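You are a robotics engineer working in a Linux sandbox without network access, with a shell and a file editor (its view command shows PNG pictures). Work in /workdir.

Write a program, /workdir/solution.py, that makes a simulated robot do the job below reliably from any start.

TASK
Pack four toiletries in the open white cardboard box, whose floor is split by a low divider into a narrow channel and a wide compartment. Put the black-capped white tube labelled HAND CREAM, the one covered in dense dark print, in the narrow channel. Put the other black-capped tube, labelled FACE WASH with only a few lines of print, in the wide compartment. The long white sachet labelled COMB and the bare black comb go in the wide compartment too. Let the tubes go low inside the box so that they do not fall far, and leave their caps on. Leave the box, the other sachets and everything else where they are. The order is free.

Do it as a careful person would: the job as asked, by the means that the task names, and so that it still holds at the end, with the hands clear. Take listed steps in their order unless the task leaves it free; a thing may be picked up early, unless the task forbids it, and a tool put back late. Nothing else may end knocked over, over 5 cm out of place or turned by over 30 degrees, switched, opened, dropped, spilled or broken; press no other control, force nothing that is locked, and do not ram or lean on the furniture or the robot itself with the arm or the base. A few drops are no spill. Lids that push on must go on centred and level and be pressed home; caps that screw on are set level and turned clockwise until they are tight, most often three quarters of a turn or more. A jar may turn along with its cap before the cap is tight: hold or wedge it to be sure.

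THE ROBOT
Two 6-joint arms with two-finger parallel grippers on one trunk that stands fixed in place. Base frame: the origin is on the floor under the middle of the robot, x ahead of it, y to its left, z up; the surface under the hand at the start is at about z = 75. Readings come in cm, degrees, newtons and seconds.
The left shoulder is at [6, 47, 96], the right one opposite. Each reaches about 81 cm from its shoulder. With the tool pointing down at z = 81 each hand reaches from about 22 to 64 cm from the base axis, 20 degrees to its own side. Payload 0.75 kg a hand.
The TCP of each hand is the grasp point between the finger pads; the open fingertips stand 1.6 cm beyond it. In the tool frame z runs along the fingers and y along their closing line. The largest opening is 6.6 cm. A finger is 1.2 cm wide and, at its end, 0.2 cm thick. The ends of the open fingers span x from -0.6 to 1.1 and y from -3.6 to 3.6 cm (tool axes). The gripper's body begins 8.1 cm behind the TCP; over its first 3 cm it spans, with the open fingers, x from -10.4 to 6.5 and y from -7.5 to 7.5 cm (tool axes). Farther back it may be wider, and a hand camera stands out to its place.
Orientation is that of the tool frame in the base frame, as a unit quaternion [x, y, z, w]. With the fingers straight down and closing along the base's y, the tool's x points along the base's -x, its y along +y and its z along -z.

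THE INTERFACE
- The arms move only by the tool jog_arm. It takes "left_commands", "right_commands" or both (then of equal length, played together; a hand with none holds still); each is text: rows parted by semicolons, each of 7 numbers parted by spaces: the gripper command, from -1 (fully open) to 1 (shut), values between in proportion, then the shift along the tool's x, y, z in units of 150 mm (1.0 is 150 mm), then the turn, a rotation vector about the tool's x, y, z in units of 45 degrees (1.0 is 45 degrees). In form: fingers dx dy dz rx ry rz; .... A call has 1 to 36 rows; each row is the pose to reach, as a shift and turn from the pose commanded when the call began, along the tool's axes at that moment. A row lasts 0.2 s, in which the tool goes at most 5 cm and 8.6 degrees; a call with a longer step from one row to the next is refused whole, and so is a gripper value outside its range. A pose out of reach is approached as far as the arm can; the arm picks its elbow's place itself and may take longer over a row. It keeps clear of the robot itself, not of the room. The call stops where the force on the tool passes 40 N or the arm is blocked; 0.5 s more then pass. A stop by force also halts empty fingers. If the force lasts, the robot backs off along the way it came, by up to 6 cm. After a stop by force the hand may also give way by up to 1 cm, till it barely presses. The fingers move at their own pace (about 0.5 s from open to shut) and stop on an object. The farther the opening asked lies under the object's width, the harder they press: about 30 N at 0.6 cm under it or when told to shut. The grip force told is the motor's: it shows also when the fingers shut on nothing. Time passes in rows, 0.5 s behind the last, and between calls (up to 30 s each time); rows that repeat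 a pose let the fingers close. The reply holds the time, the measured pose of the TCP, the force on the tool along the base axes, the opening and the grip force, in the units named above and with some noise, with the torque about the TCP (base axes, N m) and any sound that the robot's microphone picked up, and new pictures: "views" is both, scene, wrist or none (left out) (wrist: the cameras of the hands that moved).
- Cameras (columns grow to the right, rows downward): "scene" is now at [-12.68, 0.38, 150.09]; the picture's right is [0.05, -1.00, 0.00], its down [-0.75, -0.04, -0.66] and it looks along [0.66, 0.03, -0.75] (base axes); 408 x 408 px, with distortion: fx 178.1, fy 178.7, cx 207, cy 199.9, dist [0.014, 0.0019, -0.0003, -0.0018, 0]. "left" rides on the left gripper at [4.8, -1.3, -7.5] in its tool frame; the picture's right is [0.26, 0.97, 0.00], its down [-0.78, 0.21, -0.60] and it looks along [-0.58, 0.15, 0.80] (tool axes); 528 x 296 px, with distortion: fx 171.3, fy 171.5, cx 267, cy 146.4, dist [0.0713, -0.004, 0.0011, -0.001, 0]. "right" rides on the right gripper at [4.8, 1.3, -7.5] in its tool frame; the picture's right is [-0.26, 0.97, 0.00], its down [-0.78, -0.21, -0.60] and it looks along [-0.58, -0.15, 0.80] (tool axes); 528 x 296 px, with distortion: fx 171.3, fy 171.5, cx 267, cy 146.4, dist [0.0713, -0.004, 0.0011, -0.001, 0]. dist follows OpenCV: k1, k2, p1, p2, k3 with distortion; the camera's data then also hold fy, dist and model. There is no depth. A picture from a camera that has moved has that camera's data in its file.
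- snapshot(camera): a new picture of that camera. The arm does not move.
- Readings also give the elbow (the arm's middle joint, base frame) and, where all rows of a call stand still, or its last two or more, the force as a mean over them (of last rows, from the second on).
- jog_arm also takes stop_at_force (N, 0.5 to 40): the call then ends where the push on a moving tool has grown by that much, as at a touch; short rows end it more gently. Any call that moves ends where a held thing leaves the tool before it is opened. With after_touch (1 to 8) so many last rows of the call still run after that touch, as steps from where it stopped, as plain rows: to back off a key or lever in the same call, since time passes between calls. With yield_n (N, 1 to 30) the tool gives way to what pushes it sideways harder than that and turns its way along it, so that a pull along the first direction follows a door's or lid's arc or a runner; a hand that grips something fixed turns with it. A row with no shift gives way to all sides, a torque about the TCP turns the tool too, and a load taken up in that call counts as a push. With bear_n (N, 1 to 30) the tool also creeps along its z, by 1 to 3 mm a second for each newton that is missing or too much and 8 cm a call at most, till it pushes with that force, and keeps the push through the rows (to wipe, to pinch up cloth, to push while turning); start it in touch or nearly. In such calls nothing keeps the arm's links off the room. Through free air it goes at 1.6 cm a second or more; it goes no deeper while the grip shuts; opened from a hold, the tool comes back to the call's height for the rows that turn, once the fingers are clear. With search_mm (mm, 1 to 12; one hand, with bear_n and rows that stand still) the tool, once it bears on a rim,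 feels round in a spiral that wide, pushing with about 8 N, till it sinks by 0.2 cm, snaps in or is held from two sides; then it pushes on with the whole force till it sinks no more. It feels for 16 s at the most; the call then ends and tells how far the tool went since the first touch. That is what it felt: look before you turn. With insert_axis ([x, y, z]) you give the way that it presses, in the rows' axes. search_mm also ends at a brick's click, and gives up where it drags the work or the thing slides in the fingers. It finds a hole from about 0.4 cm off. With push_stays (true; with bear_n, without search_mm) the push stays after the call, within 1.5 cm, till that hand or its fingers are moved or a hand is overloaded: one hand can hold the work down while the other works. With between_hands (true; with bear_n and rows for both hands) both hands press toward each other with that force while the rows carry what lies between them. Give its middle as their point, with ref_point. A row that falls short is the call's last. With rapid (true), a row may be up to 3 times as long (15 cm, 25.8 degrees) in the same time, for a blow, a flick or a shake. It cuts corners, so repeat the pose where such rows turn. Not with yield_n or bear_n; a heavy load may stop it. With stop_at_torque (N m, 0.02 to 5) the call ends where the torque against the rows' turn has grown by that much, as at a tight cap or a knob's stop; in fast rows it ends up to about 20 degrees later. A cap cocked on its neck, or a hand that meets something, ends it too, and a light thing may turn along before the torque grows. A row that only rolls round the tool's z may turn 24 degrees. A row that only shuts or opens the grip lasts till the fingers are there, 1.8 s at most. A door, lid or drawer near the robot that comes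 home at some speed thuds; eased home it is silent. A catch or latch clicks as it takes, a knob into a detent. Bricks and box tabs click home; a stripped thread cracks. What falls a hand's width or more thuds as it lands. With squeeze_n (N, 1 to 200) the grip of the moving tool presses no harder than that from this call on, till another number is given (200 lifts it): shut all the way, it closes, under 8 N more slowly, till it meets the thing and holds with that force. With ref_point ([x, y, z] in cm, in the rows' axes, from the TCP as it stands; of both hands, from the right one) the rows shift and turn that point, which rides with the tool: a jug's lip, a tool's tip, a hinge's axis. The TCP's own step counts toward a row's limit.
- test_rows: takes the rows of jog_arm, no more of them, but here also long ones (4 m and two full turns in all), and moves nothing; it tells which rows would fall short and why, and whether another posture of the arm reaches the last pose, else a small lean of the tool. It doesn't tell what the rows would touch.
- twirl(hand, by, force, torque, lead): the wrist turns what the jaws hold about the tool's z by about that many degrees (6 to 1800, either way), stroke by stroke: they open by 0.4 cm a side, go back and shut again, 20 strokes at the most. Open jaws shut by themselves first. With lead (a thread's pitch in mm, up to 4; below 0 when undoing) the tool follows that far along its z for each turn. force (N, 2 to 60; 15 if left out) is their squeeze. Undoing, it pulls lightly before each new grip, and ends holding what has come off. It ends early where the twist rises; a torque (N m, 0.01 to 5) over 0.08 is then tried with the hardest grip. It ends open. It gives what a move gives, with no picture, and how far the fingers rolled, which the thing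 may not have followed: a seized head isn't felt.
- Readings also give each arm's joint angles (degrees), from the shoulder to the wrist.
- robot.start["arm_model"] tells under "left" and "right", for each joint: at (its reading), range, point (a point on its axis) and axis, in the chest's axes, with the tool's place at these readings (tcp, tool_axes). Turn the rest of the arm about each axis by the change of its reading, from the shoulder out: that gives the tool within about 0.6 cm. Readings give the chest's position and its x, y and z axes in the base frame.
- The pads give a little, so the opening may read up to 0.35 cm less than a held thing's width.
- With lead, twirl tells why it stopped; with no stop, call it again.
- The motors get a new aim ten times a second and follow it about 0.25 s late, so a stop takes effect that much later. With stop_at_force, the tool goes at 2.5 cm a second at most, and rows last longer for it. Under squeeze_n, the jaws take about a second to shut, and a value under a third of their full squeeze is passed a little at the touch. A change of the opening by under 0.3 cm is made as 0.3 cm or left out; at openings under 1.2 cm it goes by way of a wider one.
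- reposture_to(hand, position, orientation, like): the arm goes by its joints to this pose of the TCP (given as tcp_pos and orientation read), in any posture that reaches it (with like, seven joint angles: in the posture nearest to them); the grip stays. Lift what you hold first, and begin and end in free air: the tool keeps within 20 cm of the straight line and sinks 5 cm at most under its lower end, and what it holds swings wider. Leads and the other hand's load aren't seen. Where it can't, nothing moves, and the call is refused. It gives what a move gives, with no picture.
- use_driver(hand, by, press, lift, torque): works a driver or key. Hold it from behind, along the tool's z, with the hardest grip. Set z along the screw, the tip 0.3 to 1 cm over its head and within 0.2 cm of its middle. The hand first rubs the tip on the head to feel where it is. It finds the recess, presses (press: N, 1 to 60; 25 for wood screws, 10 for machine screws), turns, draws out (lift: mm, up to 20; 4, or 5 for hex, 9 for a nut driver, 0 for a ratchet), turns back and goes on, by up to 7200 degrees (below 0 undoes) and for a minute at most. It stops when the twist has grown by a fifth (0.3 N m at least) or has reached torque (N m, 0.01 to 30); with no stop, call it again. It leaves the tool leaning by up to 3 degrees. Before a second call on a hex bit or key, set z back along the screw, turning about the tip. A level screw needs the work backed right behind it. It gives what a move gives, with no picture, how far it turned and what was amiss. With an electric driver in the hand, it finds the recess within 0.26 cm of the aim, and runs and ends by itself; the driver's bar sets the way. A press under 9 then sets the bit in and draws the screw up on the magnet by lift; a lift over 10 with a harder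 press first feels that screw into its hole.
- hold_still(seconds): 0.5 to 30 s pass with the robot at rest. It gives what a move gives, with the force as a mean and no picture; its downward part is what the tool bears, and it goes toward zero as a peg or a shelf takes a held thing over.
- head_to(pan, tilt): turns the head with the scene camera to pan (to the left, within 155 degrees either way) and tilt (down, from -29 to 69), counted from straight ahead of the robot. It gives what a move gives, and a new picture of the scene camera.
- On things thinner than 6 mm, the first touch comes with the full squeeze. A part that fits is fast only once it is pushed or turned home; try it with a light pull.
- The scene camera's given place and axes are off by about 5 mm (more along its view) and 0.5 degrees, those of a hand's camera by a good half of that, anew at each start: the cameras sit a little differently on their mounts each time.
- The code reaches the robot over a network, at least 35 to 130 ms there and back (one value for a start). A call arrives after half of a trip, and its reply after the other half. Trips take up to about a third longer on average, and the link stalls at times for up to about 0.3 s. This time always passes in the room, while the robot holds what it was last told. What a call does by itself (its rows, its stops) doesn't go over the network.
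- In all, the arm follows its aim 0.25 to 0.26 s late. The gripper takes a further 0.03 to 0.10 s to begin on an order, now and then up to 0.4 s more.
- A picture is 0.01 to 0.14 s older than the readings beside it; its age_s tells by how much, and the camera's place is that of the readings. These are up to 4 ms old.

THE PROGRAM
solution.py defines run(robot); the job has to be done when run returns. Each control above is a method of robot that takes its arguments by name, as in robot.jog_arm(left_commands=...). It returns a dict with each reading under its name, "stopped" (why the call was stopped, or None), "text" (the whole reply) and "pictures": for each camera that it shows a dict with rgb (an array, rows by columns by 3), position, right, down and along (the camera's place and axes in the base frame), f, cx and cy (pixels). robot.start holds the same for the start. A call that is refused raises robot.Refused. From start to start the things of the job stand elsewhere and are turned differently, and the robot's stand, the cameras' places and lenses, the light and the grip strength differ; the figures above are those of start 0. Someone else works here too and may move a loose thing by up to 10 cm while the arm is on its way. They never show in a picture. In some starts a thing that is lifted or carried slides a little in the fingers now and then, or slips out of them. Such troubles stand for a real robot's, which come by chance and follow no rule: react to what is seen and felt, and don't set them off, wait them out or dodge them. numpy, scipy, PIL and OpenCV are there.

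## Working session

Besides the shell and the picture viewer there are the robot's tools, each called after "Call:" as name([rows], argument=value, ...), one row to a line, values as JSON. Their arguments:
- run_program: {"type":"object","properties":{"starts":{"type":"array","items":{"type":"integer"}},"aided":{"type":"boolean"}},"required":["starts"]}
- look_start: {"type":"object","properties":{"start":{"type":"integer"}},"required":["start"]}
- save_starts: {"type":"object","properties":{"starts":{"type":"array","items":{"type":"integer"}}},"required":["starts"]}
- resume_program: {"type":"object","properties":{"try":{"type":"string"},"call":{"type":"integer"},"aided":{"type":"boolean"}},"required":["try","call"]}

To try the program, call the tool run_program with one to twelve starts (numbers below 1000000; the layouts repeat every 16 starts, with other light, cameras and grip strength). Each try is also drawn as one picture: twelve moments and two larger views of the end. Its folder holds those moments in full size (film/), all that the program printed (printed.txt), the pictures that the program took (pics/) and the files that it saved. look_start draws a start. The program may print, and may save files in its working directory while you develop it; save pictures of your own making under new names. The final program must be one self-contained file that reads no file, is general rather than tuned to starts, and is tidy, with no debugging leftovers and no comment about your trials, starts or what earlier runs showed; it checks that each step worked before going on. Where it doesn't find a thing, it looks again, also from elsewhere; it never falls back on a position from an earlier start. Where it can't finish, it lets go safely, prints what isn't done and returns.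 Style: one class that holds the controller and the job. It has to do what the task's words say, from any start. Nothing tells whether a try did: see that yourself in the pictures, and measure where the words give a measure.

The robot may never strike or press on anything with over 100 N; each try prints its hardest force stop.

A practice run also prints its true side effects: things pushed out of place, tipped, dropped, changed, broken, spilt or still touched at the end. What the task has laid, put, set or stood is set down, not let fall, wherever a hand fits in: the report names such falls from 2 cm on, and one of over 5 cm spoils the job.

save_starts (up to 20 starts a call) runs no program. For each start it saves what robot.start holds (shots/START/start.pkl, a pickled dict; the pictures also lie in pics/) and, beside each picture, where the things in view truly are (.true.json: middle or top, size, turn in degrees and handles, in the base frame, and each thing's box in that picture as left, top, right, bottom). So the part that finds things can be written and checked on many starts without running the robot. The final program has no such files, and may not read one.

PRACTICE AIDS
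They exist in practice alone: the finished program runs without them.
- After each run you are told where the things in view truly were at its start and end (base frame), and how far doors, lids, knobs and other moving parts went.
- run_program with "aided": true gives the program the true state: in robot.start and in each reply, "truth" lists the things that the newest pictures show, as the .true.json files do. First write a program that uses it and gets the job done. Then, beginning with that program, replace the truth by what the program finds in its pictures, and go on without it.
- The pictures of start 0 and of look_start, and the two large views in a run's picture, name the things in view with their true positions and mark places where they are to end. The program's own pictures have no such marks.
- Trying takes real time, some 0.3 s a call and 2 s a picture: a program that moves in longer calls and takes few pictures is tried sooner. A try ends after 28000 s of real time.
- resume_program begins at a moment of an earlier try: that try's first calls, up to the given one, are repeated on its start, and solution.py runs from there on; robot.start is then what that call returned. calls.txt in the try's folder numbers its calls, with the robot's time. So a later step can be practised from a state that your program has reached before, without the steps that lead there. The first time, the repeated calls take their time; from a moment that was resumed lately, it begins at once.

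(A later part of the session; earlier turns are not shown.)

```bash
cd /workdir && cat src/e_job.py
```

```text
# ---------------------------------------------------------------- the controller and the job

# Prior spreads (cm, degrees) of the six numbers that are estimated for each of these.
SPREAD = {"left joints": (1.2, 1.2, 1.5, 3.5, 2.5, 3), "left": (0.2, 0.2, 0.2, 0.5, 0.5, 0.5),
          "right joints": (1.2, 1.2, 1.5, 3.5, 2.5, 3), "right": (0.2, 0.2, 0.2, 0.5, 0.5, 0.5),
          "scene": (0.7, 0.7, 0.7, 0.5, 0.5, 0.5), "box": (1.5, 1.5, 0.02, 0.05, 0.05, 3),
          **{name: (1.5, 1.5, 0.05, 0.5, 0.5, 5) for name in KIND}}
PART = {key: slice(6 * i, 6 * i + 6) for i, key in enumerate(SPREAD)}
JUST_TAKEN = (0.2, 0.15, 0.1, 2, 0.5, 2.5)
IN_HAND = (0.5, 0.15, 0.3, 4, 5, 3)
IN_BOX = (1.2, 0.8, 0.4, 6, 6, 5)
UNMOVED = (0.3, 0.3, 0.1, 2, 2, 2)
# By how many degrees a command has to lead each joint to turn it down and up; the robot refines these as it moves.
LEADS = np.array([(-0.2, -2.8, -0.7, -0.3, -0.55, -0.3), (0.2, -0.5, 0.35, 0.3, 0.15, 0.3)])
LEAD_PLAY = np.array([0.4, 1.6, 1.0, 0.5, 0.6, 0.5])
RELUCTANCE = np.array([0.01, 0.02, 0.01, 0.003, 0.003, 0.001])
SQUEEZE = {"tube": 27, "sachet": 28, "comb": 20}
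# How far the fingertips are sent into the table, and how far a held thing may hang.
PRESS = {"tube": 0.3, "sachet": 0.6, "comb": 0.6}
LET_GO_AT = {"tube": -0.3, "sachet": 0.8, "comb": -0.3}
SAG = {"tube": 1.0, "sachet": 4.0, "comb": 1.0}
EMPTY_GAP = 0.07
# Least scores of a search, and least supports of a fit.
FOUND, FOUND_IN_BOX = {"box": 0.1, "tube": 0.6, "sachet": 0.66, "comb": 0.66}, 0.4
SEEN, SEEN_IN_BOX, TRACKED, FROM_INSIDE = 0.6, 0.5, 0.45, 0.35
# The part of the table in which the arms can reach into a box, from its low to its high corner.
WORKPLACE = ((38, -28), (82, 38))
HEAD_POSES = ((2, 50), (14, 44), (-12, 44), (2, 36))
ATTEMPTS, ROUNDS = 4, 3
# A plan that costs more than this strains the arm or leaves it no room.
MAX_COST, MAX_RELAY_COST = 14, 8


class Setback(Exception):
    """A step did not work; the thing is looked for anew."""


class Packer:
    """Finds the box and the four things, and packs them one by one under the eye of the hand cameras.

    One Kalman filter holds the errors of the joint readings and of the scene camera, and the poses of the box and
    the things. Every picture updates it by a fit of known outlines.
    """

    def __init__(self, robot):
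        self.robot = robot
        self.now = dict(robot.start)
        self.pictures = dict(robot.start["pictures"])
        self.command = {}
        self.leads = {hand: LEADS.copy() for hand in SIDE}
        self.fingers = dict.fromkeys(SIDE, -1.0)
        self.parked = dict.fromkeys(SIDE, False)
        self.mounts = {hand: [] for hand in SIDE}
        self.calibrated = set()
        self.x = np.zeros(6 * len(SPREAD))
        self.cov = np.diag(np.concatenate(list(SPREAD.values())) ** 2)
        self.base = {}
        self.holder = {}
        self.pattern = None
        self.tubes_known = False
        self.origin = {}
        self.altered = set()
        self.misses = dict.fromkeys(KIND, 0)
        self.packed = []

    # ------------------------------------------------------------ what is known

    def reading(self, hand):
        return pose(self.now[f"{hand}_tcp_pos"], Rotation.from_quat(self.now[f"{hand}_orientation"]).as_matrix())

    def angles(self, hand):
        return np.delete(self.now[f"{hand}_joint angles"], 2).astype(float)

    def gap(self, hand):
        return self.now[f"{hand}_finger_gap"]

    def tool(self, hand, x=None):
        """Where the tool truly is."""
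        x, q = self.x if x is None else x, self.angles(hand)
        error = difference(forward(hand, q + x[PART[f"{hand} joints"]]), forward(hand, q))
        return nudged(self.reading(hand), error + x[PART[hand]])

    def mount(self, hand):
        shift = np.median(self.mounts[hand], 0) if self.mounts[hand] else np.zeros(3)
        return pose(shift) @ self.pictures[hand]["mount"]

    def eye(self, camera, x=None):
        x = self.x if x is None else x
        if camera == "scene":
            return nudged(camera_pose(self.pictures[camera]), x[PART[camera]])
        return self.tool(camera, x) @ self.mount(camera)

    def where(self, name, x=None):
        x = self.x if x is None else x
        if name in self.holder:
            return self.tool(self.holder[name], x) @ nudged(np.eye(4), x[PART[name]]) @ self.base[name]
        return nudged(self.base[name], x[PART[name]])

    def grip(self, name):
        """The tool in the frame of the thing that it holds."""
        return inv(self.where(name)) @ self.tool(self.holder[name])

    def solids(self, names):
        return [(self.where(name), HULLS[KIND[name]].min(0), HULLS[KIND[name]].max(0)) for name in names]

    def others(self, name):
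        return [other for other in KIND if other != name and other in self.base]

    def suppose(self, name, here, spread=None):
        """Start the estimate of a pose afresh."""
        part = PART[name]
        self.base[name], self.x[part] = here, 0
        self.cov[part], self.cov[:, part] = 0, 0
        self.cov[part, part] = np.diag(np.square(SPREAD[name] if spread is None else spread))

    def doubt(self, key, spread):
        self.cov[PART[key], PART[key]] += np.diag(np.square(spread))

    # ------------------------------------------------------------ seeing

    def look(self, hand):
        """Take a picture with a hand's camera; empty fingers show how the camera sits on the hand."""
        self.stand(hand, views="wrist")
        picture = self.pictures[hand] = dict(self.now["pictures"][hand])
        picture["mount"] = inv(self.reading(hand)) @ camera_pose(picture)
        if self.gap(hand) > 3.8 and hand not in self.holder.values() and len(self.mounts[hand]) < 9:
            edges = finger_edges(self.gap(hand))
            shift, _, support = register(picture, lambda eye: edges, lambda x: inv(pose(x) @ picture["mount"]),
                                         [0.25] * 3, search=16)
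            if support > 0.5:
                self.mounts[hand].append(shift)

    def cover(self, camera, name):
        """The part of a picture where the fingers, a held thing or things packed later hide the named one."""
        picture = self.pictures[camera]
        if camera == "scene":
            return np.zeros(picture["rgb"].shape[:2], np.float32)
        mask = finger_mask(picture, self.mount(camera), self.gap(camera))
        above = self.packed[self.packed.index(name) + 1:] if name in self.packed else []
        for other in above + [held for held, hand in self.holder.items() if hand == camera and held != name]:
            mask = np.maximum(mask, thing_mask(picture, inv(self.eye(camera)) @ self.where(other), KIND[other]))
        return mask

    def shows_black(self, camera, name, x, if_hidden):
        """Whether a lying thing's black part is black where the estimate x puts it; shadows and ledges are not."""
        if KIND.get(name) not in BLACK or name in self.holder:
            return True
        picture, eye, to_box = self.pictures[camera], self.eye(camera, x), inv(self.where("box", x))
        *patches, contrast = BLACK[KIND[name]]
        tones = []
        for patch in patches:
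            points = apply(self.where(name, x), patch)
            uv, seen = project(picture, apply(inv(eye), points))
            seen &= sample(self.cover(camera, name), uv)[:, 0] < 0.5
            seen &= ~hidden(apply(to_box, points), (to_box @ eye)[:3, 3], WALLS + BLOCKS)
            if seen.mean() < 0.2:
                return if_hidden
            tones.append(np.median(sample(channels(picture)[1], uv)[seen]))
        return tones[1] - tones[0] > contrast

    def fit(self, camera, name, trusted):
        """Fit a thing's outline to the last picture: the support, and the estimates that would follow."""
        def to_camera(x):
            return inv(self.eye(camera, x)) @ self.where(name, x)

        def model(eye):
            if name == "box":
                return box_model(eye)
            edges, to_box = outline(KIND[name], eye, name in self.altered), inv(self.where("box")) @ self.where(name)
            return edges[~hidden(apply(to_box, edges[:, :3]), apply(to_box, [eye])[0], WALLS + BLOCKS)]

        here, slope = to_camera(self.x), np.zeros((6, len(self.x)))
        for key in {camera, f"{camera} joints", name} & set(PART):
            for i in range(len(self.x))[PART[key]]:
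                slope[:, i] = difference(to_camera(self.x + 0.01 * np.eye(len(self.x))[i]), here) / 0.01
        gain = self.cov @ slope.T @ np.linalg.inv(np.linalg.cholesky(slope @ self.cov @ slope.T)).T
        z, information, support = register(self.pictures[camera], model, lambda z: to_camera(self.x + gain @ z),
                                           np.ones(6), self.cover(camera, name), 9 if camera == "scene" else 40)
        x, cov = self.x + gain @ z, self.cov - gain @ (np.eye(6) - np.linalg.inv(information)) @ gain.T
        return support * (z @ z < 30 and self.shows_black(camera, name, x, trusted)), x, cov

    def observe(self, camera, name, needed=SEEN):
        support, x, cov = self.fit(camera, name, trusted=True)
        if support >= needed:
            self.x, self.cov = x, cov
        return support >= needed

    def observe_any(self, camera, name, poses, spread=None, needed=SEEN):
        """Of several supposed poses of a thing, go on with the one that fits best; the comb may lie either side up."""
        def assume(here, altered):
            self.suppose(name, here, spread)
            self.altered = self.altered - {name} | ({name} if altered else set())

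        sides = (False, True) if name == "comb" and name not in self.holder else (name in self.altered,)
        fits = []
        for case in itertools.product(poses, sides):
            assume(*case)
            fits.append((*self.fit(camera, name, trusted=False), case))
        support, x, cov, case = max(fits, key=lambda fit: fit[0])
        assume(*case)
        if support >= needed:
            self.x, self.cov = x, cov
        return support >= needed

    def view_plan(self, hand, targets, distance):
        return plan_view(hand, self.pictures[hand], self.mount(hand), targets, distance, self.where("box"), self.angles(hand))

    def view(self, hand, targets, distance):
        """Take a picture of these points with the hand's camera."""
        self.fingers[hand] = -1.0
        self.travel(hand, self.view_plan(hand, targets, distance)[1])
        self.look(hand)

    # ------------------------------------------------------------ moving

    def update(self, reply):
        before = {hand: self.angles(hand) for hand in SIDE}
        self.now.update(reply)
        for hand in SIDE:
            keep, part = np.exp(-np.abs(self.angles(hand) - before[hand]).max() / 40), PART[hand]
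            self.x[part] *= keep
            self.cov[part] *= keep
            self.cov[:, part] *= keep
            self.doubt(hand, np.multiply(SPREAD[hand], np.sqrt(1 - keep ** 2)))

    def reposture(self, hand, aim):
        """Command joint angles outright; this also makes the command known again after a stop."""
        goal = forward(hand, aim)
        self.update(self.robot.reposture_to(hand=hand, position=goal[:3, 3].tolist(),
                                            orientation=Rotation.from_matrix(goal[:3, :3]).as_quat().tolist(),
                                            like=np.insert(aim, 2, 0).tolist()))
        self.command[hand] = joints(hand, self.reading(hand)) if self.now["stopped"] else aim

    def send(self, hand, aims, **options):
        """Command joint angles, a row for each; tells whether all of them were played."""
        for first in range(0, len(aims), 36):
            batch = np.array(aims[first:first + 36])
            steps = inv(forward(hand, self.command[hand])) @ forward(hand, batch)
            rows = np.c_[np.full(len(batch), self.fingers[hand]), steps[:, :3, 3] / 15,
                         Rotation.from_matrix(steps[:, :3, :3]).as_rotvec(degrees=True) / 45]
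            text = "; ".join(" ".join(f"{value:.6f}" for value in row) for row in rows)
            self.update(self.robot.jog_arm(**{f"{hand}_commands": text}, **options))
            self.command[hand] = batch[-1]
            if self.now["stopped"] or "out of reach" in self.now["text"]:
                self.reposture(hand, self.angles(hand) + self.leads[hand].mean(0))
                return False
        return True

    def stand(self, hand, rows=1, **options):
        for _ in range(5):
            if self.send(hand, [self.command[hand]] * rows, **options):
                return

    def needed_angles(self, hand, goal):
        """The joint readings at which the tool truly is at the goal."""
        return joints(hand, nudged(goal, -self.x[PART[hand]])) - self.x[PART[f"{hand} joints"]]

    def follow(self, hand, route, pace, learn):
        """Go through joint readings, easing in at the end; each command leads its joint by the friction."""
        leads, last = self.leads[hand], self.angles(hand)
        lead, way = np.clip(self.command[hand] - last, *(leads + [[-1], [1]])), np.zeros(6, int)
        readings, aims = [last], [self.command[hand]]
        for q in np.maximum(route, JOINT_LOW - 4):
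            moving = np.abs(q - last) > 0.07
            way = np.where(moving, np.sign(q - last), way).astype(int)
            lead = np.where(moving, np.where(way > 0, leads[1], leads[0]), lead)
            q = np.where(moving, q, last)
            readings += [last, q]
            aims += [last + lead, q + lead]
            last = q
        rows = np.cumsum(np.r_[0, np.maximum(row_count(hand, np.array(readings)) / pace, row_count(hand, np.array(aims))) + 1e-6])
        times = rows[-1] - np.r_[0, 0.15, 0.45, np.arange(1.05, rows[-1], 1)][::-1]
        done = self.send(hand, np.array([np.interp(times[times > 0], rows, column) for column in np.transpose(aims)]).T)
        if done and learn:
            leads[(way + 1) // 2, range(6)] += 0.6 * np.abs(way) * (last - self.angles(hand))
            np.clip(leads, LEADS - LEAD_PLAY, LEADS + LEAD_PLAY, out=leads)
        return done

    def drive(self, hand, route, pace=1.0, learn=True):
        """Follow joint readings to their end.

        A stretched arm's friction can stop a call: then go on more slowly. Unless the hand is on its way up,
        something may also be in the way, so give up soon.
        """
        self.parked[hand] = False
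        patience = 10
        while not self.follow(hand, route, pace, learn):
            self.stand(hand, 6 if hand in self.holder.values() else 1)
            self.feel_hold(hand)
            ways = forward(hand, np.array(route))[:, :3, 3] - self.reading(hand)[:3, 3]
            nearest = np.argmin(np.linalg.norm(ways, axis=1) + 0.1 * np.abs(route - self.angles(hand)).max(1))
            patience -= 1 if ways[nearest:nearest + 3, 2].mean() > 0.3 else 4
            if patience <= 0:
                raise Setback(f"the {hand} arm does not get on")
< truncated lines 297-421 >
... in sorted(found, key=lambda entry: -entry[0]) if self.plausible(name, here)]

    def plausible(self, name, here):
        """A match is false where it is the other tube, or where a ledge of the box or its shadow passes for the thing."""
        local = inv(self.where("box")) @ here
        floors = (WIDE, NARROW) if KIND[name] == "tube" else (WIDE,)
        on_ledge = (np.all(np.abs(local[:2, 3]) < BOX_OUT) and abs(local[1, 0]) < 0.25
                    and not any(low + 0.8 < local[1, 3] < high - 0.8 for (_, low), (_, high) in floors))
        return not on_ledge and not any(np.linalg.norm((self.where(other) - here)[:2, 3]) < 2.5
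                                        for other in self.others(name) if KIND[other] == KIND[name])

    def calibrate(self, hand):
        """Learn the arm's joint errors from two views of the box."""
        for attempt in range(2):
            if hand in self.calibrated:
                return
            if attempt:
                self.find_box()
            for height, distance in ((RIM, 32), (2.55, 28)):
                self.view(hand, apply(self.where("box"), BOX_EDGES[BOX_EDGES[:, 2] == height][::12, :3]), distance)
                if self.observe(hand, "box"):
                    self.calibrated.add(hand)
        if hand not in self.calibrated:
            raise Setback(f"the {hand} camera does not find the box")

    def survey_of(self, targets, distance):
        """Look at these points with the hand that gets the better view, by preference one that is ready; returns that hand."""
        hand = min(SIDE, key=lambda hand: self.view_plan(hand, targets, distance)[0] + 0.15 * self.parked[hand]
                   + 0.3 * (hand not in self.calibrated) + 0.005 * np.linalg.norm(shoulder(hand) - targets.mean(0)))
        self.calibrate(hand)
        self.view(hand, targets, distance)
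        self.observe(hand, "box")
        return hand

    def inspect(self, name, needed=SEEN):
        """Look at a thing from close by; returns the hand that saw it, or None."""
        here, inside = self.where(name), self.in_box(name)
        hand = self.survey_of(apply(here, HULLS[KIND[name]]), 24 if inside else 19)
        poses = [here] if KIND[name] == "sachet" else [here, here @ pose(rotation=turn("z", 180))]
        return hand if self.observe_any(hand, name, poses, IN_BOX if inside else None, needed) else None

    def find(self, name):
        """Look for a thing from the head, round its last place, and then all over from above; returns the hand that saw it."""
        patch = np.array(list(itertools.product((-7, 0, 7), (-9, 0, 9), (0,))), float)
        spots = [apply(inv(self.where("box")), [self.where(name)[:3, 3]])[0, :2]] if name in self.base else []
        self.base.pop(name, None)
        self.find_box()
        for spot in [None, *spots, (0, 0), (4, 6), (-4, -6), (-22, 12), (-22, -12), (-8, -26), (-8, 28)]:
            camera = "scene" if spot is None else self.survey_of(apply(self.where("box"), patch + (*spot, FLOOR)), 28)
            for here in self.sightings(camera, name)[:2]:
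                self.suppose(name, here)
                if (hand := self.inspect(name)) and self.plausible(name, self.where(name)):
                    return hand
                del self.base[name]
        raise Setback(f"the {name} is nowhere to be seen")

    def survey(self):
        """Find the box and the things in the head's view; which tube is which is still open."""
        self.find_box()
        for name in KIND:
            for here in self.sightings("scene", name)[:1]:
                self.suppose(name, here)

    def tell_tubes(self):
        """Look at both tubes from close by, and name them by how densely they are printed."""
        prints = {}
        for name in ("hand cream", "face wash"):
            hand = name in self.base and self.inspect(name) or self.find(name)
            prints[name] = print_share(self.pictures[hand], inv(self.eye(hand)) @ self.where(name))
        print(prints)
        if max(prints.values()) < 1.4 * min(prints.values()):
            raise Setback("the tubes look alike")
        for name, here in zip(("face wash", "hand cream"), [self.where(tube) for tube in sorted(prints, key=prints.get)]):
            self.suppose(name, here)
        self.tubes_known = True

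    def in_box(self, name):
        return bool(np.all(np.abs((inv(self.where("box")) @ self.where(name))[:2, 3]) < BOX_IN))

    def in_place(self, name):
        """Whether the thing lies in its compartment."""
        (_, low), (_, high) = COMPARTMENT[name]
        axis = apply(inv(self.where("box")) @ self.where(name), SHAPES[KIND[name]][[0, -1], :3])
        middle = axis.mean(0)
        if COMPARTMENT[name] is NARROW:
            return self.in_box(name) and low + 0.8 < middle[1] < high - 0.5 and middle[2] < 2.6
        return self.in_box(name) and low + 0.3 < middle[1] < high - 0.3 and axis[:, 1].max() < high + 2 and middle[2] < 5

    # ------------------------------------------------------------ handling

    def pick(self, hand, name, grip):
        kind = KIND[name]
        self.calibrate(hand)
        self.fingers[hand] = 1 - 2 * PICK_GAP[kind] / OPEN
        self.travel(hand, raised(hand, self.where(name) @ grip_pose(kind, *grip), 9))
        for height, tolerance in ((4, 0.5), (1.5, 0.15)):
            self.look(hand)
            self.doubt(name, (0.4, 0.4, 0, 0, 0, 2))
            if not self.observe(hand, name, TRACKED):
                raise Setback(f"the {name} is not where it was")
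            goal = self.where(name) @ grip_pose(kind, *grip)
            self.settle(hand, raised(hand, goal, height), tolerance, 0.5)
        self.correct(hand, raised(hand, goal, -PRESS[kind] - 0.2 * min(self.misses[name], 2)), learn=False)
        print("down", np.round(difference(self.tool(hand), goal), 2))
        self.fingers[hand] = 1.0
        self.stand(hand, 3, squeeze_n=SQUEEZE[kind])
        print("gap", self.gap(hand), width_at(kind, grip[0]), np.round(difference(self.tool(hand), goal), 2))
        self.misses[name] += 1
        if kind == "sachet":
            self.altered.add(name)
        if self.gap(hand) < EMPTY_GAP or abs(self.gap(hand) - (kind != "sachet") * width_at(kind, grip[0]) + 0.1) > 0.7:
            self.open_to(hand, PICK_GAP[kind])
            raise Setback(f"the fingers missed the {name}")
        self.origin[name] = self.where(name)
        self.holder[name] = hand
        self.suppose(name, inv(grip_pose(kind, *grip)), JUST_TAKEN)
        self.look(hand)
        if kind != "sachet":
            self.observe(hand, name)
        if kind == "tube":
            picture = self.pictures[hand]
            self.pattern = print_pattern(picture, lettering(picture, self.cover(hand, name)),
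                                         inv(self.eye(hand)) @ self.where(name))
        self.rise(hand, 6)
        self.look(hand)
        if not self.check_hold(hand, name) and self.misses[name] < 3:
            raise Setback(f"the {name} does not sit well in the fingers")
        self.misses[name] -= 1

    def check_hold(self, hand, name):
        """See how a thing sits in the fingers: a tube by its print, the comb by its outline. The sachet is only felt."""
        self.feel_hold(hand)
        held, picture = inv(self.grip(name)), self.pictures[hand]
        if KIND[name] == "tube":
            slide, likeness = find_slide(picture, lettering(picture, self.cover(hand, name)), inv(self.mount(hand)),
                                         held, self.pattern)
            self.suppose(name, slide @ held, JUST_TAKEN)
            return likeness > 0.3
        self.suppose(name, held, IN_HAND)
        return name == "sachet" or self.observe(hand, name, SEEN_IN_BOX)

    def release(self, hand, name, rest, spread):
        """Open the fingers and lift them off; the thing should have come to rest at this pose."""
        self.open_to(hand, FREE_GAP["sachet"] if name == "sachet" else self.gap(hand) + 1.0)
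        del self.holder[name]
        self.suppose(name, rest, spread)
        self.rise(hand, 10)

    def put_down(self, hand, name, there):
        goal = there @ self.grip(name)
        self.travel(hand, raised(hand, goal, 5))
        self.settle(hand, raised(hand, goal, 1.5), 0.4, 0.5)
        self.correct(hand, raised(hand, goal, LET_GO_AT[KIND[name]]), learn=False)
        self.release(hand, name, there, None)

    def lay(self, hand, name, place):
        """Carry a thing into the box, correcting its place by what the hand's camera sees on the way down."""
        kind = KIND[name]

        def replan(place):
            box, packed = self.where("box"), self.solids(self.packed)
            cost, place = plan_place(hand, name, self.grip(name), box, packed, place)
            print(name, "cost", round(cost, 2), np.round(place, 1))
            if cost > MAX_COST:
                raise Setback(f"the {name} cannot be laid as it is held")
            return place, lay_pose(kind, box, packed, *place)[0] @ self.grip(name)

        for attempt in range(2):
            place, goal = replan(place)
            self.travel(hand, raised(hand, goal, 17))
            self.look(hand)
            self.check_hold(hand, name)
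            self.doubt("box", (0.15, 0.15, 0, 0, 0, 0.4))
            if self.observe(hand, "box") or attempt:
                break
            self.find_box()
        place, goal = replan(place)
        self.settle(hand, raised(hand, goal, 15), 0.6, 2.5)
        self.drive(hand, [self.needed_angles(hand, tool) for tool in raised(hand, goal, np.arange(13, 6, -2))], 0.5)
        self.look(hand)
        self.check_hold(hand, name)
        if not self.observe(hand, "box", FROM_INSIDE):
            raise Setback("the box is not where it was")
        place, goal = replan(place)
        self.settle(hand, raised(hand, goal, 1.5), 0.2, 0.5)
        self.correct(hand, raised(hand, goal, LET_GO_AT[kind]), learn=False)
        print("down", np.round(difference(self.tool(hand), goal), 2))
        self.feel_hold(hand)
        self.release(hand, name, lay_pose(kind, self.where("box"), self.solids(self.packed), *place[:3], 0, 0, 0)[0], IN_BOX)
        self.look(hand)
        self.observe(hand, "box")
        if not (self.observe(hand, name, SEEN_IN_BOX) or self.inspect(name, SEEN_IN_BOX)):
            raise Setback(f"the {name} is not where it was laid")

    def pack(self, name):
        """Plan and do one move into the box, by way of the table if no single grip serves well."""
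        kind, thing, box = KIND[name], self.where(name), self.where("box")
        solids, packed = self.solids(self.others(name)) + [(box, *block) for block in BLOCKS], self.solids(self.packed)
        plans = {hand: plan_packing(hand, name, thing, box, solids, packed) for hand in SIDE}
        hand = min(plans, key=lambda hand: plans[hand][0])
        cost, grip, place = plans[hand]
        print(name, hand, round(cost, 2), np.round(grip, 1), np.round(place, 1))
        if cost > 3:
            ideal = {hand: plan_packing(hand, name, None, box, solids, packed) for hand in SIDE}
            taker = min(ideal, key=lambda hand: ideal[hand][0])
            if ideal[taker][0] + 1 < cost:
                second = grip_pose(kind, *ideal[taker][1])
                relays = {giver: plan_relay(giver, taker, kind, thing, second, box, solids) for giver in SIDE}
                giver = min(relays, key=lambda hand: relays[hand][0])
                print("relay", giver, taker, ideal[taker][0], relays[giver][0], np.round(relays[giver][1], 1), relays[giver][2][:2, 3], yaw_of(relays[giver][2]))
                if relays[giver][0] < MAX_RELAY_COST and relays[giver][0] + ideal[taker][0] + 0.5 < cost:
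                    self.pick(giver, name, relays[giver][1])
                    self.put_down(giver, name, relays[giver][2])
                    hand, (cost, grip, place) = taker, ideal[taker]
        if cost > MAX_COST:
            raise Setback(f"no hand gets at the {name}")
        self.pick(hand, name, grip)
        self.lay(hand, name, place)

    def let_go(self):
        """Put whatever is still in the fingers back where it was taken from."""
        for _ in range(ATTEMPTS):
            for name, hand in list(self.holder.items()):
                with contextlib.suppress(Setback, self.robot.Refused):
                    self.feel_hold(hand)
                    self.put_down(hand, name, self.origin[name])

    # ------------------------------------------------------------ the job

    def see_to(self, name):
        """Get one thing into its compartment, looking for it anew after each setback."""
        for attempt in range(ATTEMPTS):
            try:
                if KIND[name] == "tube" and not self.tubes_known:
                    self.tell_tubes()
                elif attempt or name not in self.base or not self.inspect(name):
                    self.find(name)
                if not self.in_place(name):
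                    self.pack(name)
                if not self.in_place(name):
                    raise Setback(f"the {name} has not come to rest in its compartment")
                self.packed.append(name)
                return
            except (Setback, self.robot.Refused) as setback:
                print(f"Setback: {setback}.")
                self.let_go()

    def review(self):
        """Look into the box once more, and strike off what has left its compartment."""
        if not self.packed:
            return
        hand = self.survey_of(np.vstack([apply(self.where(name), HULLS[KIND[name]][::3]) for name in self.packed]), 24)
        unseen = []
        for name in self.packed:
            for spread, needed in ((UNMOVED, SEEN_IN_BOX), (IN_BOX, SEEN)):
                self.suppose(name, self.where(name), spread)
                if self.observe(hand, name, needed):
                    break
            else:
                unseen.append(name)
        print("unseen", unseen)
        if unseen:
            self.find_box()
        for name in list(self.packed):
            if not self.in_place(name) or name in unseen and self.sightings("scene", name):
                self.packed.remove(name)

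    def run(self):
        self.begin()
        for _ in range(ROUNDS):
            try:
                if "box" not in self.base:
                    self.survey()
                for name in COMPARTMENT:
                    if name not in self.packed:
                        self.see_to(name)
                self.review()
            except (Setback, self.robot.Refused) as setback:
                print(f"Setback: {setback}.")
            if len(self.packed) == len(KIND):
                break
        for hand in SIDE:
            with contextlib.suppress(Setback, self.robot.Refused):
                self.park(hand)
        for name in KIND:
            if name not in self.packed:
                print(f"Not done: the {name} is not in its compartment.")


def run(robot):
    Packer(robot).run()
```

```bash
cd /workdir && sed -n 290,425p src/e_job.py; cat dev/fault.py dev/wrap.py dev/ed.py dev/last.py
```

```text
            self.stand(hand, 6 if hand in self.holder.values() else 1)
            self.feel_hold(hand)
            ways = forward(hand, np.array(route))[:, :3, 3] - self.reading(hand)[:3, 3]
            nearest = np.argmin(np.linalg.norm(ways, axis=1) + 0.1 * np.abs(route - self.angles(hand)).max(1))
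            patience -= 1 if ways[nearest:nearest + 3, 2].mean() > 0.3 else 4
            if patience <= 0:
                raise Setback(f"the {hand} arm does not get on")
            route, pace = route[nearest:], max(0.6 * pace, 0.2)

    def glide(self, hand, goal, pace=0.5):
        """Move the tool straight to a pose nearby."""
        start = self.tool(hand)
        step = difference(goal, start)
        count = int(max(np.linalg.norm(step[:3]) / 2, np.linalg.norm(step[3:]) / 4)) + 1
        self.drive(hand, [self.needed_angles(hand, nudged(start, step * (k + 1) / count)) for k in range(count)], pace)

    def rise(self, hand, height):
        start = self.tool(hand)
        self.drive(hand, [self.needed_angles(hand, tool) for tool in raised(hand, start, along(0, height, 1.5)[1:])], 0.5)

    def correct(self, hand, goal, learn=True):
        """A short move to the goal that turns the joints little and minds the place more than the tilt."""
        q, weight = self.angles(hand), np.array([1, 1, 1, 0.2, 0.2, 0.2])
        slope = np.array([weight * difference(forward(hand, q + e), forward(hand, q - e)) for e in 0.5 * np.eye(6)]).T
        step = np.linalg.solve(slope.T @ slope + np.diag(RELUCTANCE), slope.T @ (weight * difference(goal, self.tool(hand))))
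        self.drive(hand, [q + step], 0.25, learn)

    def settle(self, hand, goal, tolerance, slack=0.0, tries=4):
        """Bring the tool to a pose; its height may stay off by the slack."""
        for _ in range(tries):
            miss = difference(goal, self.tool(hand))
            miss[2] -= np.clip(miss[2], -slack, slack)
            if np.linalg.norm(miss[:3]) < tolerance and np.linalg.norm(miss[3:]) < 2.5:
                break
            if np.linalg.norm(miss[:3]) > 2 or np.linalg.norm(miss[3:]) > 4:
                self.glide(hand, goal)
            else:
                self.correct(hand, nudged(self.tool(hand), miss))

    def feel_hold(self, hand):
        """Check by the fingers' gap that a load is still there."""
        for name in [name for name in self.holder if self.holder[name] == hand]:
            if self.gap(hand) < EMPTY_GAP:
                here = self.where(name)
                del self.holder[name]
                self.suppose(name, flat_pose(*here[:2, 3], yaw_of(here)))
                raise Setback(f"the {name} slipped out")

    def carried_points(self, hand):
        loads = [apply(inv(self.grip(name)), HULLS[KIND[name]] - (0, 0, sag))
                 for name in self.holder if self.holder[name] == hand for sag in (0, SAG[KIND[name]])]
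        return np.vstack([finger_points(OPEN)[::2], BODY[hand], *loads])

    def travel(self, hand, goal):
        """Rise as far as is needed to cross over to the goal, and come down on it."""
        for other in SIDE:
            if other != hand:
                self.park(other)
        start, points, box = self.tool(hand), self.carried_points(hand), self.where("box")
        routes = []
        for level in min(start[2, 3], goal[2, 3]) + np.arange(0, 34, 3):
            up, down = excess(level - start[2, 3]), excess(level - goal[2, 3])
            a, b = joints(hand, raised(hand, start, up)), joints(hand, raised(hand, goal, down))
            cross = forward(hand, np.linspace(a, b, int(np.abs(a - b).max() / 3) + 2))
            room = min(clearance(hand, cross, points, box).min(), apply(cross, points)[..., 2].min() - TABLE_Z - 1.5)
            routes.append((min(room, 2.5) - 0.001 * level, up, cross, down))
            if room >= 2.5:
                break
        _, up, cross, down = max(routes, key=lambda route: route[0])
        path = [*raised(hand, start, np.arange(2, up, 2)), *cross, *raised(hand, goal, np.arange(0, down, 2)[::-1])]
        self.drive(hand, [self.needed_angles(hand, tool) for tool in path])

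    def parking_pose(self, hand):
        return pose((27, 45 * SIDE[hand], 105), DOWN)

    def park(self, hand):
        if not self.parked[hand]:
            self.parked[hand] = True
            self.travel(hand, self.parking_pose(hand))
            self.parked[hand] = True

    def open_to(self, hand, gap):
        self.fingers[hand] = float(np.clip(1 - 2 * gap / OPEN, -1, 1))
        self.stand(hand, 2)

    # ------------------------------------------------------------ finding

    def begin(self):
        """Take both arms out of the scene camera's way."""
        for hand in SIDE:
            self.pictures[hand] = dict(self.pictures[hand], mount=inv(self.reading(hand)) @ camera_pose(self.pictures[hand]))
        for hand in SIDE:
            self.reposture(hand, joints(hand, self.parking_pose(hand)))
            self.parked[hand] = True

    def find_box(self):
        """Find the box in the head's view, turning the head if need be; what is in the box goes along with it."""
        for hand in SIDE:
            self.park(hand)
        inside = {name: inv(self.where("box")) @ self.where(name) for name in self.packed}
        known = self.base.copy(), self.x.copy(), self.cov.copy()
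        for pan, tilt in HEAD_POSES:
            self.update(self.robot.head_to(pan=pan, tilt=tilt))
            picture = self.pictures["scene"] = self.now["pictures"]["scene"]
            self.doubt("scene", np.multiply(SPREAD["scene"], 0.3))
            score, x, y, yaw = search(picture, inv(flat_pose(0, 0, 0)) @ self.eye("scene"), BOX_OUTLINE, *WORKPLACE,
                                      np.arange(-45, 46, 3.0))[0]
            poses = [flat_pose(x, y, yaw), flat_pose(x, y, yaw + 180)]
            if score > FOUND["box"] and self.observe_any("scene", "box", poses, None, TRACKED):
                for name, here in inside.items():
                    self.suppose(name, self.where("box") @ here, IN_BOX)
                return
        self.base, self.x, self.cov = known
        raise Setback("the box is not to be seen")

    def sightings(self, camera, name):
        """Poses at which the last picture may show the thing, on the table or in the box, the clearest first."""
        picture, box, kind = self.pictures[camera], self.where("box"), KIND[name]
        eye, cover = self.eye(camera), self.cover(camera, None)
        edges = outline(kind, np.array([0, 0, 100.0]), name in self.altered)[::2]
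        areas = [(flat_pose(0, 0, 0), (DECK_X, box[1, 3] - 42), (box[0, 3] + 12, box[1, 3] + 45),
                  box_mask(picture, inv(eye) @ box), FOUND[kind])]
        if camera != "scene":
            areas += [(box @ pose((0, 0, z)), -BOX_IN, BOX_IN, 1 - opening_mask(picture, inv(eye) @ box), FOUND_IN_BOX)
                      for z in (FLOOR, 2.0)]
        found = []
        for frame, low, high, blocked, needed in areas:
            matches = search(picture, inv(frame) @ eye, edges, low, high, np.arange(0, 360, 5.0),
                             np.maximum(cover, blocked), None if camera == "scene" else BLACK.get(kind))
            found += [(score - needed, frame @ flat_pose(x, y, yaw, 0)) for score, x, y, yaw in matches if score > needed]
            print("sightings", camera, name, np.round(matches[:3], 2).tolist())
        return [here for _, here in sorted(found, key=lambda entry: -entry[0]) if self.plausible(name, here)]

    def plausible(self, name, here):
        """A match is false where it is the other tube, or where a ledge of the box or its shadow passes for the thing."""
        local = inv(self.where("box")) @ here


# ================= fault injection (development only)
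class _Fault(_Dev):
    def __init__(s, robot):
        super().__init__(robot)
        seed = int(robot.start['pictures']['scene']['rgb'].astype(np.int64).sum())
        s.rng = r = np.random.default_rng(seed); s.faults = {}; s.armed = None
        for name in r.permutation(list(KIND))[:COUNT]:
            if str(name) in ONLY: s.faults[str(name)] = str(r.choice(KINDS))
        _print('! faults', s.faults); _note('faults', s.faults)
    def take(s, name, *kinds):
        if s.faults.get(name) in kinds: return s.faults.pop(name)
    def shift(s, name, lo=2, hi=10):
        for _ in range(500):
            a, l = s.rng.uniform(0, 6.28), s.rng.uniform(lo, hi)
            x = np.array([l * np.cos(a), l * np.sin(a), 0, 0, 0, s.rng.uniform(-25, 25)])
            pts = apply(nudged(s.where(name), x), HULLS[KIND[name]])
            if pts[:, 0].min() > 19 and solid_distance(pts, s.solids(s.others(name)) + [(s.where('box'), np.r_[-BOX_OUT, 0], np.r_[BOX_OUT, RIM])]) > .7: break
        _note('FAULT moved', name, np.round(x, 1)); s.base[name] = nudged(s.base[name], x)
    def pack(s, name):
        if s.take(name, 'moved'): s.shift(name)
        super().pack(name)
    def correct(s, hand, goal, learn=True):
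        super().correct(hand, goal, learn)
    def lay(s, hand, name, place):
        k = s.take(name, 'drop', 'slide', 'box')
        if k == 'box':
            a, l = s.rng.uniform(0, 6.28), s.rng.uniform(2, 9)
            M = s.where('box') @ flat_pose(l * np.cos(a), l * np.sin(a), s.rng.uniform(-10, 10), 0) @ inv(s.where('box'))
            _note('FAULT box', name, np.round(difference(M @ s.where('box'), s.where('box')), 1))
            for n in ['box'] + s.packed: s.base[n] = M @ s.base[n]
        elif k: s.armed = (k, name)
        super().lay(hand, name, place)
    def send(s, hand, aims, **k):
        if s.armed and len(aims) > 5 and hand in s.holder.values():
            kind, name = s.armed; s.armed = None
            cut = int(s.rng.uniform(0.1, 1.0) * len(aims)) + 1
            if not super().send(hand, aims[:cut], **k): return False
            _note('FAULT', kind, name, 'at', s.n(), np.round(s.reading(hand)[:3, 3], 1))
            if kind == 'drop':
                s.fingers[hand] = 1 - 2 * max(s.gap(hand) + .9, 3.) / OPEN; super().send(hand, [s.command[hand]] * 3)
                s.fingers[hand] = 1.; super().send(hand, [s.command[hand]] * 2)
            else:
                super().send(hand, [s.command[hand]] * int(s.rng.integers(1, 4)), squeeze_n=float(s.rng.uniform(*WEAK)))
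                super().send(hand, [s.command[hand]] * 2, squeeze_n=SQUEEZE[KIND[name]])
            return super().send(hand, aims[cut:], **k) if len(aims) > cut else True
        return super().send(hand, aims, **k)


_Dev = _Fault


# ================= development wrapper
import pickle, time, traceback, sys


class _Log:
    def __init__(s, robot):
        s._r = robot; s.start = robot.start; s.Refused = robot.Refused; s.log = [('start', {}, robot.start)]
    def __getattr__(s, name):
        def call(**k):
            r = getattr(s._r, name)(**k)
            e = dict(r)
            if 'pictures' in r:
                e['pictures'] = {c: {**p, 'rgb': None} for c, p in r['pictures'].items()}
            s.log.append((name, k, e))
            return r
        return call


_print = print
_LINES = []
def print(*a):
    _LINES.append(' '.join(map(str, a)))
    _print(*a) if _LINES[-1].startswith(('!', 'Setback', 'Not done')) or 'not in place' in _LINES[-1] or not getattr(print, 'quiet', False) else None
def _note(*a):
    _LINES.append(' '.join(map(str, a)))


class _Dev(Packer):
    TRUE = {'hand cream': 'hand cream tube', 'face wash': 'face wash tube', 'sachet': 'comb sachet', 'comb': 'comb', 'box': 'white box'}
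    def __init__(s, robot):
        super().__init__(robot); s.ov = {}; s.moves = []; s.npic = {}
    def n(s): return len(s.robot.log) - 1
    def look(s, camera):
        super().look(camera); s.npic[camera] = s.n()
    def fit(s, camera, name, trusted):
        if camera == 'scene': s.npic[camera] = max(i for i, l in enumerate(s.robot.log) if l[0] == 'head_to')
        sup, x, cov = super().fit(camera, name, trusted)
        p = s.pictures[camera]; key = (s.npic.get(camera, 0), camera)
        if key not in s.ov:
            s.ov[key] = cv2.resize((255 * (p['rgb'][:, :, ::-1] / 255.) ** .7).astype(np.uint8), None, fx=2, fy=2, interpolation=cv2.INTER_CUBIC)
            cv2.putText(s.ov[key], str(key[0]), (8, 580), 0, 1.2, (0, 255, 255), 2)
        T = inv(s.eye(camera, x)) @ s.where(name, x)
        E = box_model(inv(T)[:3, 3]) if name == 'box' else outline(KIND[name], inv(T)[:3, 3], name in s.altered)
        uv, ok = project(p, apply(T, E[:, :3])); ok &= sample(s.cover(camera, name), uv)[:, 0] < .5
        for q in uv[ok]:
            cv2.circle(s.ov[key], tuple(np.rint((q * 2 + .5) * 16).astype(int)), 26, (0, 0, 255) if sup < .6 else (255, 128, 0) if name == 'box' else (0, 255, 0), -1, cv2.LINE_AA, 4)
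        W = s.where(name, x)
        t = [t for t in s.now.get('truth', []) if t['name'] == s.TRUE[name]]
        c = apply(W, [(0, 0, {'tube': .9, 'sachet': .45, 'comb': .2}.get(KIND.get(name), 7.5))])[0]
        rel = difference(inv(s.eye(camera, x)) @ W, inv(s.eye(camera)) @ s.where(name))
        _note('  [%d] fit %s %s sup %.2f n %d' % (s.n(), camera, name, sup, ok.sum()), 'at', np.round(c, 2), round(yaw_of(W), 1),
              'moved %.2f %.1f' % (np.linalg.norm(rel[:3]), np.linalg.norm(rel[3:])),
              ('err %s tilt %s' % (np.round(c - t[0]['centre'], 2), t[0].get('tilt'))) if t else '', ('hand %s' % np.round(x[PART[name]], 1)) if name in s.holder else '')
        return sup, x, cov
    def send(s, hand, aims, *a, **k):
        q0 = s.angles(hand); c0 = s.command[hand]
        try:
            ok = super().send(hand, aims, *a, **k)
            if not ok: _note('  [%d] STOP' % s.n(), s.robot.log[-2][2]['stopped'], s.robot.log[-2][2][hand + '_joint angles'], 'reach' if 'out of reach' in s.robot.log[-2][2]['text'] else '')
            return ok
        finally:
            s.moves.append((hand, q0, c0, np.array(aims), s.angles(hand), s.n()))
    def settle(s, hand, goal, *a, **k):
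        n = s.n(); super().settle(hand, goal, *a, **k)
        _note('  [%d] settle %d calls, goal' % (s.n(), s.n() - n), np.round(goal[:3, 3], 1), 'miss', np.round(difference(s.tool(hand), goal), 2), 'F', s.now[hand + '_force'], 'gap', s.gap(hand), s.now[hand + '_grasp_force'])


def run(robot):
    np.set_printoptions(suppress=True, linewidth=200)
    log = _Log(robot); d = _Dev(log); t0 = time.process_time(); print.quiet = True
    try:
        d.run()
    except Exception:
        _note(traceback.format_exc()); _print('! CRASH', traceback.format_exc()[-600:])
    _note('offsets', np.round(d.x[PART['left joints']], 1), np.round(d.x[PART['right joints']], 1), 'leads', np.round(d.leads['left'], 1).tolist(), 'cpu %.0f' % (time.process_time() - t0))
    open('notes.txt', 'w').write('\n'.join(_LINES) + '\n')
    pickle.dump({'log': log.log, 'moves': d.moves}, open('log.pkl', 'wb'))
    for (n, c), im in d.ov.items():
        cv2.imwrite('ov_%03d_%s.jpg' % (n, c), im, [cv2.IMWRITE_JPEG_QUALITY, 85])
def sub(path, a, b):
    s=open(path).read(); assert s.count(a)==1,(path,a,s.count(a)); open(path,'w').write(s.replace(a,b))
def span(path, a, b, new):
    s=open(path).read(); i=s.index(a); j=s.index(b,i) if b else len(s); open(path,'w').write(s[:i]+new+s[j:])
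g,t,c,d,e=('/workdir/src/'+f for f in ('a_geom.py','b_things.py','c_arm.py','d_plan.py','e_job.py'))
import sys,glob,cv2,numpy as np
ims=[]
for run in sorted(glob.glob(f'/workdir/runs/{sys.argv[1]}_start*')):
    f=[f for f in sorted(glob.glob(run+'/pics/*.png')) if 'scene' not in f][-1]
    im=cv2.imread(f); im=(255*(im/255.)**.7).astype(np.uint8)[:,40:-40]
    cv2.putText(im,run.split('start')[1],(8,285),0,.8,(0,255,255),2); ims.append(im)
while len(ims)%4: ims.append(ims[0]*0)
cv2.imwrite('/workdir/pics/m.png',np.vstack([np.hstack(ims[i:i+4]) for i in range(0,len(ims),4)]))
```

```bash
cd /workdir && ls runs | tail -50; cat dev/replay.py; cat dev/raw.py; cat dev/fake.py
```

```text
022_start50005
022_start60006
022_start700007
022_start800008
022_start900009
023_start48
023_start49
023_start50
023_start51
023_start52
023_start53
023_start54
023_start57
024_start58
024_start59
024_start60
024_start61
024_start62
024_start67
025_start62
026_start62
027_start62
028_start58
028_start59
028_start62
028_start68
028_start69
028_start70
028_start71
028_start72
028_start73
028_start74
029_start62
029_start71
029_start72
029_start75
029_start76
029_start77
029_start78
029_start79
029_start82
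029_start83
030_start72
030_start78
030_start84
030_start85
030_start86
030_start89
030_start92
030_start99
# replay a logged run through the solution.py that made it, collecting every fit
import sys,glob,pickle,os,cv2,numpy as np,importlib.util
run=os.path.abspath(sys.argv[1]); src=os.path.abspath(sys.argv[2])
spec=importlib.util.spec_from_file_location('S',src); S=importlib.util.module_from_spec(spec); spec.loader.exec_module(S)
L=pickle.load(open(f'{run}/log.pkl','rb'))['log']
files=sorted(f for f in glob.glob(run+'/pics/*.png') if not os.path.basename(f).startswith('000'))
class End(BaseException): pass
class R:
    class Refused(Exception): pass
    def __init__(s): s.start=L[0][2]; s.i=0; s.f=iter(files)
    def __getattr__(s,name):
        def call(**k):
            s.i+=1
            if s.i>=len(L) or L[s.i][0]!=name or set(L[s.i][1])!=set(k): raise End
            r=dict(L[s.i][2]); r['pictures']={c:{**p,'rgb':cv2.imread(next(s.f))[:,:,::-1].copy()} for c,p in r.get('pictures',{}).items()}
            return r
        return call
F=[]; fit=S.Packer.fit
def myfit(s,camera,name,*a,**kw):
    sup,x,cov=fit(s,camera,name,*a,**kw)
    if camera!='scene' and name!='box' and sup>.4:
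        W=s.where(name,x); T=[t for t in s.now.get('truth',[]) if t['name'].replace(' tube','').replace('comb sachet','sachet') in ([name] if S.KIND[name]!='tube' else ['hand cream','face wash'])]
        F.append(dict(run=run[-12:],n=s.n(),name=name,sup=sup,pic=s.pictures[camera],eye=s.eye(camera,x),W=W,box=s.where('box',x),cover=s.cover(camera,name).astype(np.uint8),truth=T,held=name in s.holder,over=name in s.altered))
    return sup,x,cov
S.Packer.fit=myfit
os.makedirs('/tmp/rp',exist_ok=True); os.chdir('/tmp/rp'); r=R(); S._print=lambda *a:None
try: S.run(r)
except End: pass
print(run[-12:],r.i,len(L)-1,len(F)); pickle.dump(F,open('/tmp/rp/%s.pkl'%os.path.basename(run),'wb'))
import sys,glob,cv2,numpy as np
# raw.py scale run:call[:cam] ...
sc=float(sys.argv[1]); ims=[]
for a in sys.argv[2:]:
    run,n=a.split(':')[:2]
    f=[f for f in sorted(glob.glob(f'/workdir/runs/{run}/ov_%03d_*.jpg'%int(n)))][0]
    im=cv2.imread(f)
    if 'scene' in f: im=cv2.resize(im[280:530,190:636],(1056,592))
    ims.append(cv2.resize(im,None,fx=sc,fy=sc,interpolation=cv2.INTER_AREA))
c=min(len(ims),max(1,int(1.8/sc+.01)))
while len(ims)%c: ims.append(ims[0]*0)
cv2.imwrite('/workdir/pics/m.png',np.vstack([np.hstack(ims[i:i+c]) for i in range(0,len(ims),c)]))
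# kinematic stand-in to catch plain bugs before a real run
import sys,pickle; sys.path.insert(0,'/workdir')
import numpy as np, solution as S
from scipy.spatial.transform import Rotation as R
log=pickle.load(open('/workdir/runs/006_start17/log.pkl','rb'))
class Fake:
    class Refused(Exception): pass
    def __init__(s):
        s.start=log[0][1]; s.T={h:S.pose(s.start[h+'_tcp_pos'],R.from_quat(s.start[h+'_orientation']).as_matrix()) for h in S.SIDE}
        s.M={h:S.inv(s.T[h])@S.camera_pose(s.start['pictures'][h]) for h in S.SIDE}; s.g={h:6.6 for h in S.SIDE}; s.n=0; s.last=3.
    def rep(s,pics={}):
        r={'stopped':None,'text':'','pictures':pics}; s.n+=1
        for h,T in s.T.items():
            r.update({h+'_tcp_pos':T[:3,3].round(2),h+'_orientation':R.from_matrix(T[:3,:3]).as_quat(),h+'_joint angles':np.insert(S.joints(h,T),2,0),h+'_finger_gap':s.g[h],h+'_force':0,h+'_grasp_force':0})
        return r
    def reposture_to(s,hand,position,orientation,like): s.T[hand]=S.pose(position,R.from_quat(orientation).as_matrix()); return s.rep()
    def head_to(s,**k): return s.rep(log[2][-1]['pictures'])
    def snapshot(s,camera): return {'pictures':log[2][-1]['pictures']}
    def jog_arm(s,views=None,squeeze_n=None,**k):
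        pics={}
        for key,t in k.items():
            h=key.split('_')[0]; rows=np.array([r.split() for r in t.split(';')],float); assert len(rows)<=36
            P=S.pose(rows[:,1:4]*15,R.from_rotvec(rows[:,4:]*45,degrees=True).as_matrix()); last=np.eye(4)
            for p in P:
                d=S.difference(p,last); last=p; assert np.linalg.norm(d[:3])<5 and np.linalg.norm(d[3:])<8.6,d
            s.T[h]=s.T[h]@P[-1]; s.g[h]=(1-rows[-1,0])*3.3
            if rows[-1,0]==1: s.g[h]={27:3.2,20:2.4,28:.2}.get(squeeze_n,s.last)
            s.last=s.g[h]
            if views:
                C=s.T[h]@s.M[h]; pics[h]={**s.start['pictures'][h],'position':C[:3,3],'right':C[:3,0],'down':C[:3,1],'along':C[:3,2]}
        return s.rep(pics)
reg=S.register
S.register=lambda p,m,tc,sig,*a,**k: reg(p,m,tc,sig,*a,**k) if p['rgb'].shape[0]==408 else (reg(p,m,tc,sig,*a,**k)[0]*0,np.eye(len(sig))*4,0.9)
S.Packer.check_hold=lambda *a:True
_sb=S.Packer.shows_black; S.Packer.shows_black=lambda *a:(_sb(*a),True)[1]
import os; os.makedirs('/tmp/fake',exist_ok=True); os.chdir('/tmp/fake')
f=Fake(); S.run(f); print(f.n,'calls')
```

```bash
cd /workdir && for r in 024_start59 024_start67 030_start72 030_start78; do echo == $r; grep -n "FAULT\|slide\|Setback\|cost\|Not done" runs/$r/notes.txt | head -12; done; ls runs/030_start72 | head -30; ls runs/030_start72/pics | head -20
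```

```text
== 024_start59
1:faults {'hand cream': 'slide', 'comb': 'slide', 'face wash': 'slide'}
25:hand cream cost 2.31 [ -2.9  10.1   1.  -22.   20.4   0. ]
26:FAULT slide hand cream at 22 [30.5 24.8 90.1]
27:slide -0.02 0.33 [-0.   0.7  9.5]
29:hand cream cost 2.31 [ -3.1  10.1   1.  -22.   20.4   0. ]
31:slide -0.05 0.33 [ 0.2  0.1 -0.9]
33:hand cream cost 2.31 [ -3.2  10.1   1.  -22.   20.4   0. ]
35:Setback: the hand cream slipped out.
48:sachet cost 0.24 [ -0.1   0.5 180.    0.1   0.    0.1]
50:sachet cost 0.24 [ -0.2   0.5 180.    0.   -0.    0.1]
53:sachet cost 0.24 [ -0.1   0.5 180.    0.1  -0.    0.1]
86:comb cost 0.89 [  0.4  -8.2  -0.8  -2.1 -13.8   0. ]
== 024_start67
1:faults {'hand cream': 'slide', 'comb': 'slide', 'face wash': 'slide'}
25:hand cream cost 6.8 [ -0.4   9.9  -0.9 -50.8  17.6   0. ]
26:FAULT slide hand cream at 22 [ 40.4  14.5 103.2]
27:slide 0.16 0.35 [-0.1  0.7  1.5]
29:hand cream cost 6.74 [ -0.5  10.    0.6 -50.7  16.8   0. ]
31:slide 0.11 0.38 [0.1 0.2 9.5]
33:hand cream cost 6.74 [ -0.5  10.    0.6 -51.   16.8   0. ]
36:Setback: the hand cream slipped out.
62:Setback: no hand gets at the hand cream.
78:Setback: no hand gets at the hand cream.
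104:Setback: no hand gets at the hand cream.
116:sachet cost 2.69 [ -0.4  -1.5 180.    1.9 -30.    0. ]
== 030_start72
1:faults {'hand cream': 'slide', 'sachet': 'box', 'comb': 'box', 'face wash': 'box'}
25:hand cream cost 2.3 [ -3.   10.1   1.  -21.9  20.5   0. ]
26:FAULT slide hand cream at 22 [ 34.3  24.  101.2]
27:slide 0.1 0.33 [-0.1  0.7 -3. ]
29:hand cream cost 2.3 [ -2.9  10.1   1.  -21.9  20.5   0. ]
31:Setback: the hand cream slipped out.
70:Setback: the hand cream is nowhere to be seen.
105:Setback: the hand cream is nowhere to be seen.
149:Setback: the hand cream is nowhere to be seen.
159:FAULT box sachet [-6.3  3.6  0.   0.   0.   6.1]
160:sachet cost 0.46 [  0.2  -0.3 180.   -0.4  -0.    0.1]
164:sachet cost 0.46 [ -0.   -0.3 180.    0.9   0.    0. ]
== 030_start78
1:faults {'comb': 'slide', 'hand cream': 'slide', 'sachet': 'box', 'face wash': 'slide'}
25:hand cream cost 2.3 [ -2.8  10.1   1.  -21.9  20.6   0. ]
26:FAULT slide hand cream at 22 [ 35.5  30.3 100.7]
27:slide 0.08 0.66 [  0.7   0.5 -55.4]
29:hand cream cost 6.48 [ -2.5  10.1   1.  -60.   13.    0. ]
32:hand cream cost 6.48 [ -2.5  10.1   1.  -60.   13.    0. ]
40:Setback: the hand cream is not where it was laid.
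94:Setback: the hand cream is nowhere to be seen.
132:Setback: the hand cream is nowhere to be seen.
164:Setback: the hand cream is nowhere to be seen.
174:FAULT box sachet [-2.1 -6.5  0.  -0.   0.   4.6]
175:sachet cost 0.92 [  0.4   0.1 180.    1.4   5.9   0.1]
calls.txt
film
film.png
log.pkl
notes.txt
ov_003_scene.jpg
ov_005_left.jpg
ov_007_left.jpg
ov_009_left.jpg
ov_011_left.jpg
ov_013_left.jpg
ov_015_left.jpg
ov_019_left.jpg
ov_026_left.jpg
ov_032_scene.jpg
ov_034_left.jpg
ov_036_left.jpg
ov_038_left.jpg
ov_040_left.jpg
ov_042_left.jpg
ov_044_left.jpg
ov_046_left.jpg
ov_048_left.jpg
ov_050_left.jpg
ov_052_scene.jpg
ov_054_left.jpg
ov_056_left.jpg
ov_058_left.jpg
ov_060_left.jpg
ov_062_left.jpg
000_left.json
000_left.png
000_right.json
000_right.png
000_scene.json
000_scene.png
003_scene.json
003_scene.png
006_left.json
006_left.png
008_left.json
008_left.png
011_left.json
011_left.png
013_left.json
013_left.png
016_left.json
016_left.png
018_left.json
018_left.png
```

```bash
cd /workdir && python3 dev/raw.py 0.6 024_start59:19 024_start59:26 024_start67:26 030_start72:26 030_start78:26 030_start72:19
```

```text
(no output)
```

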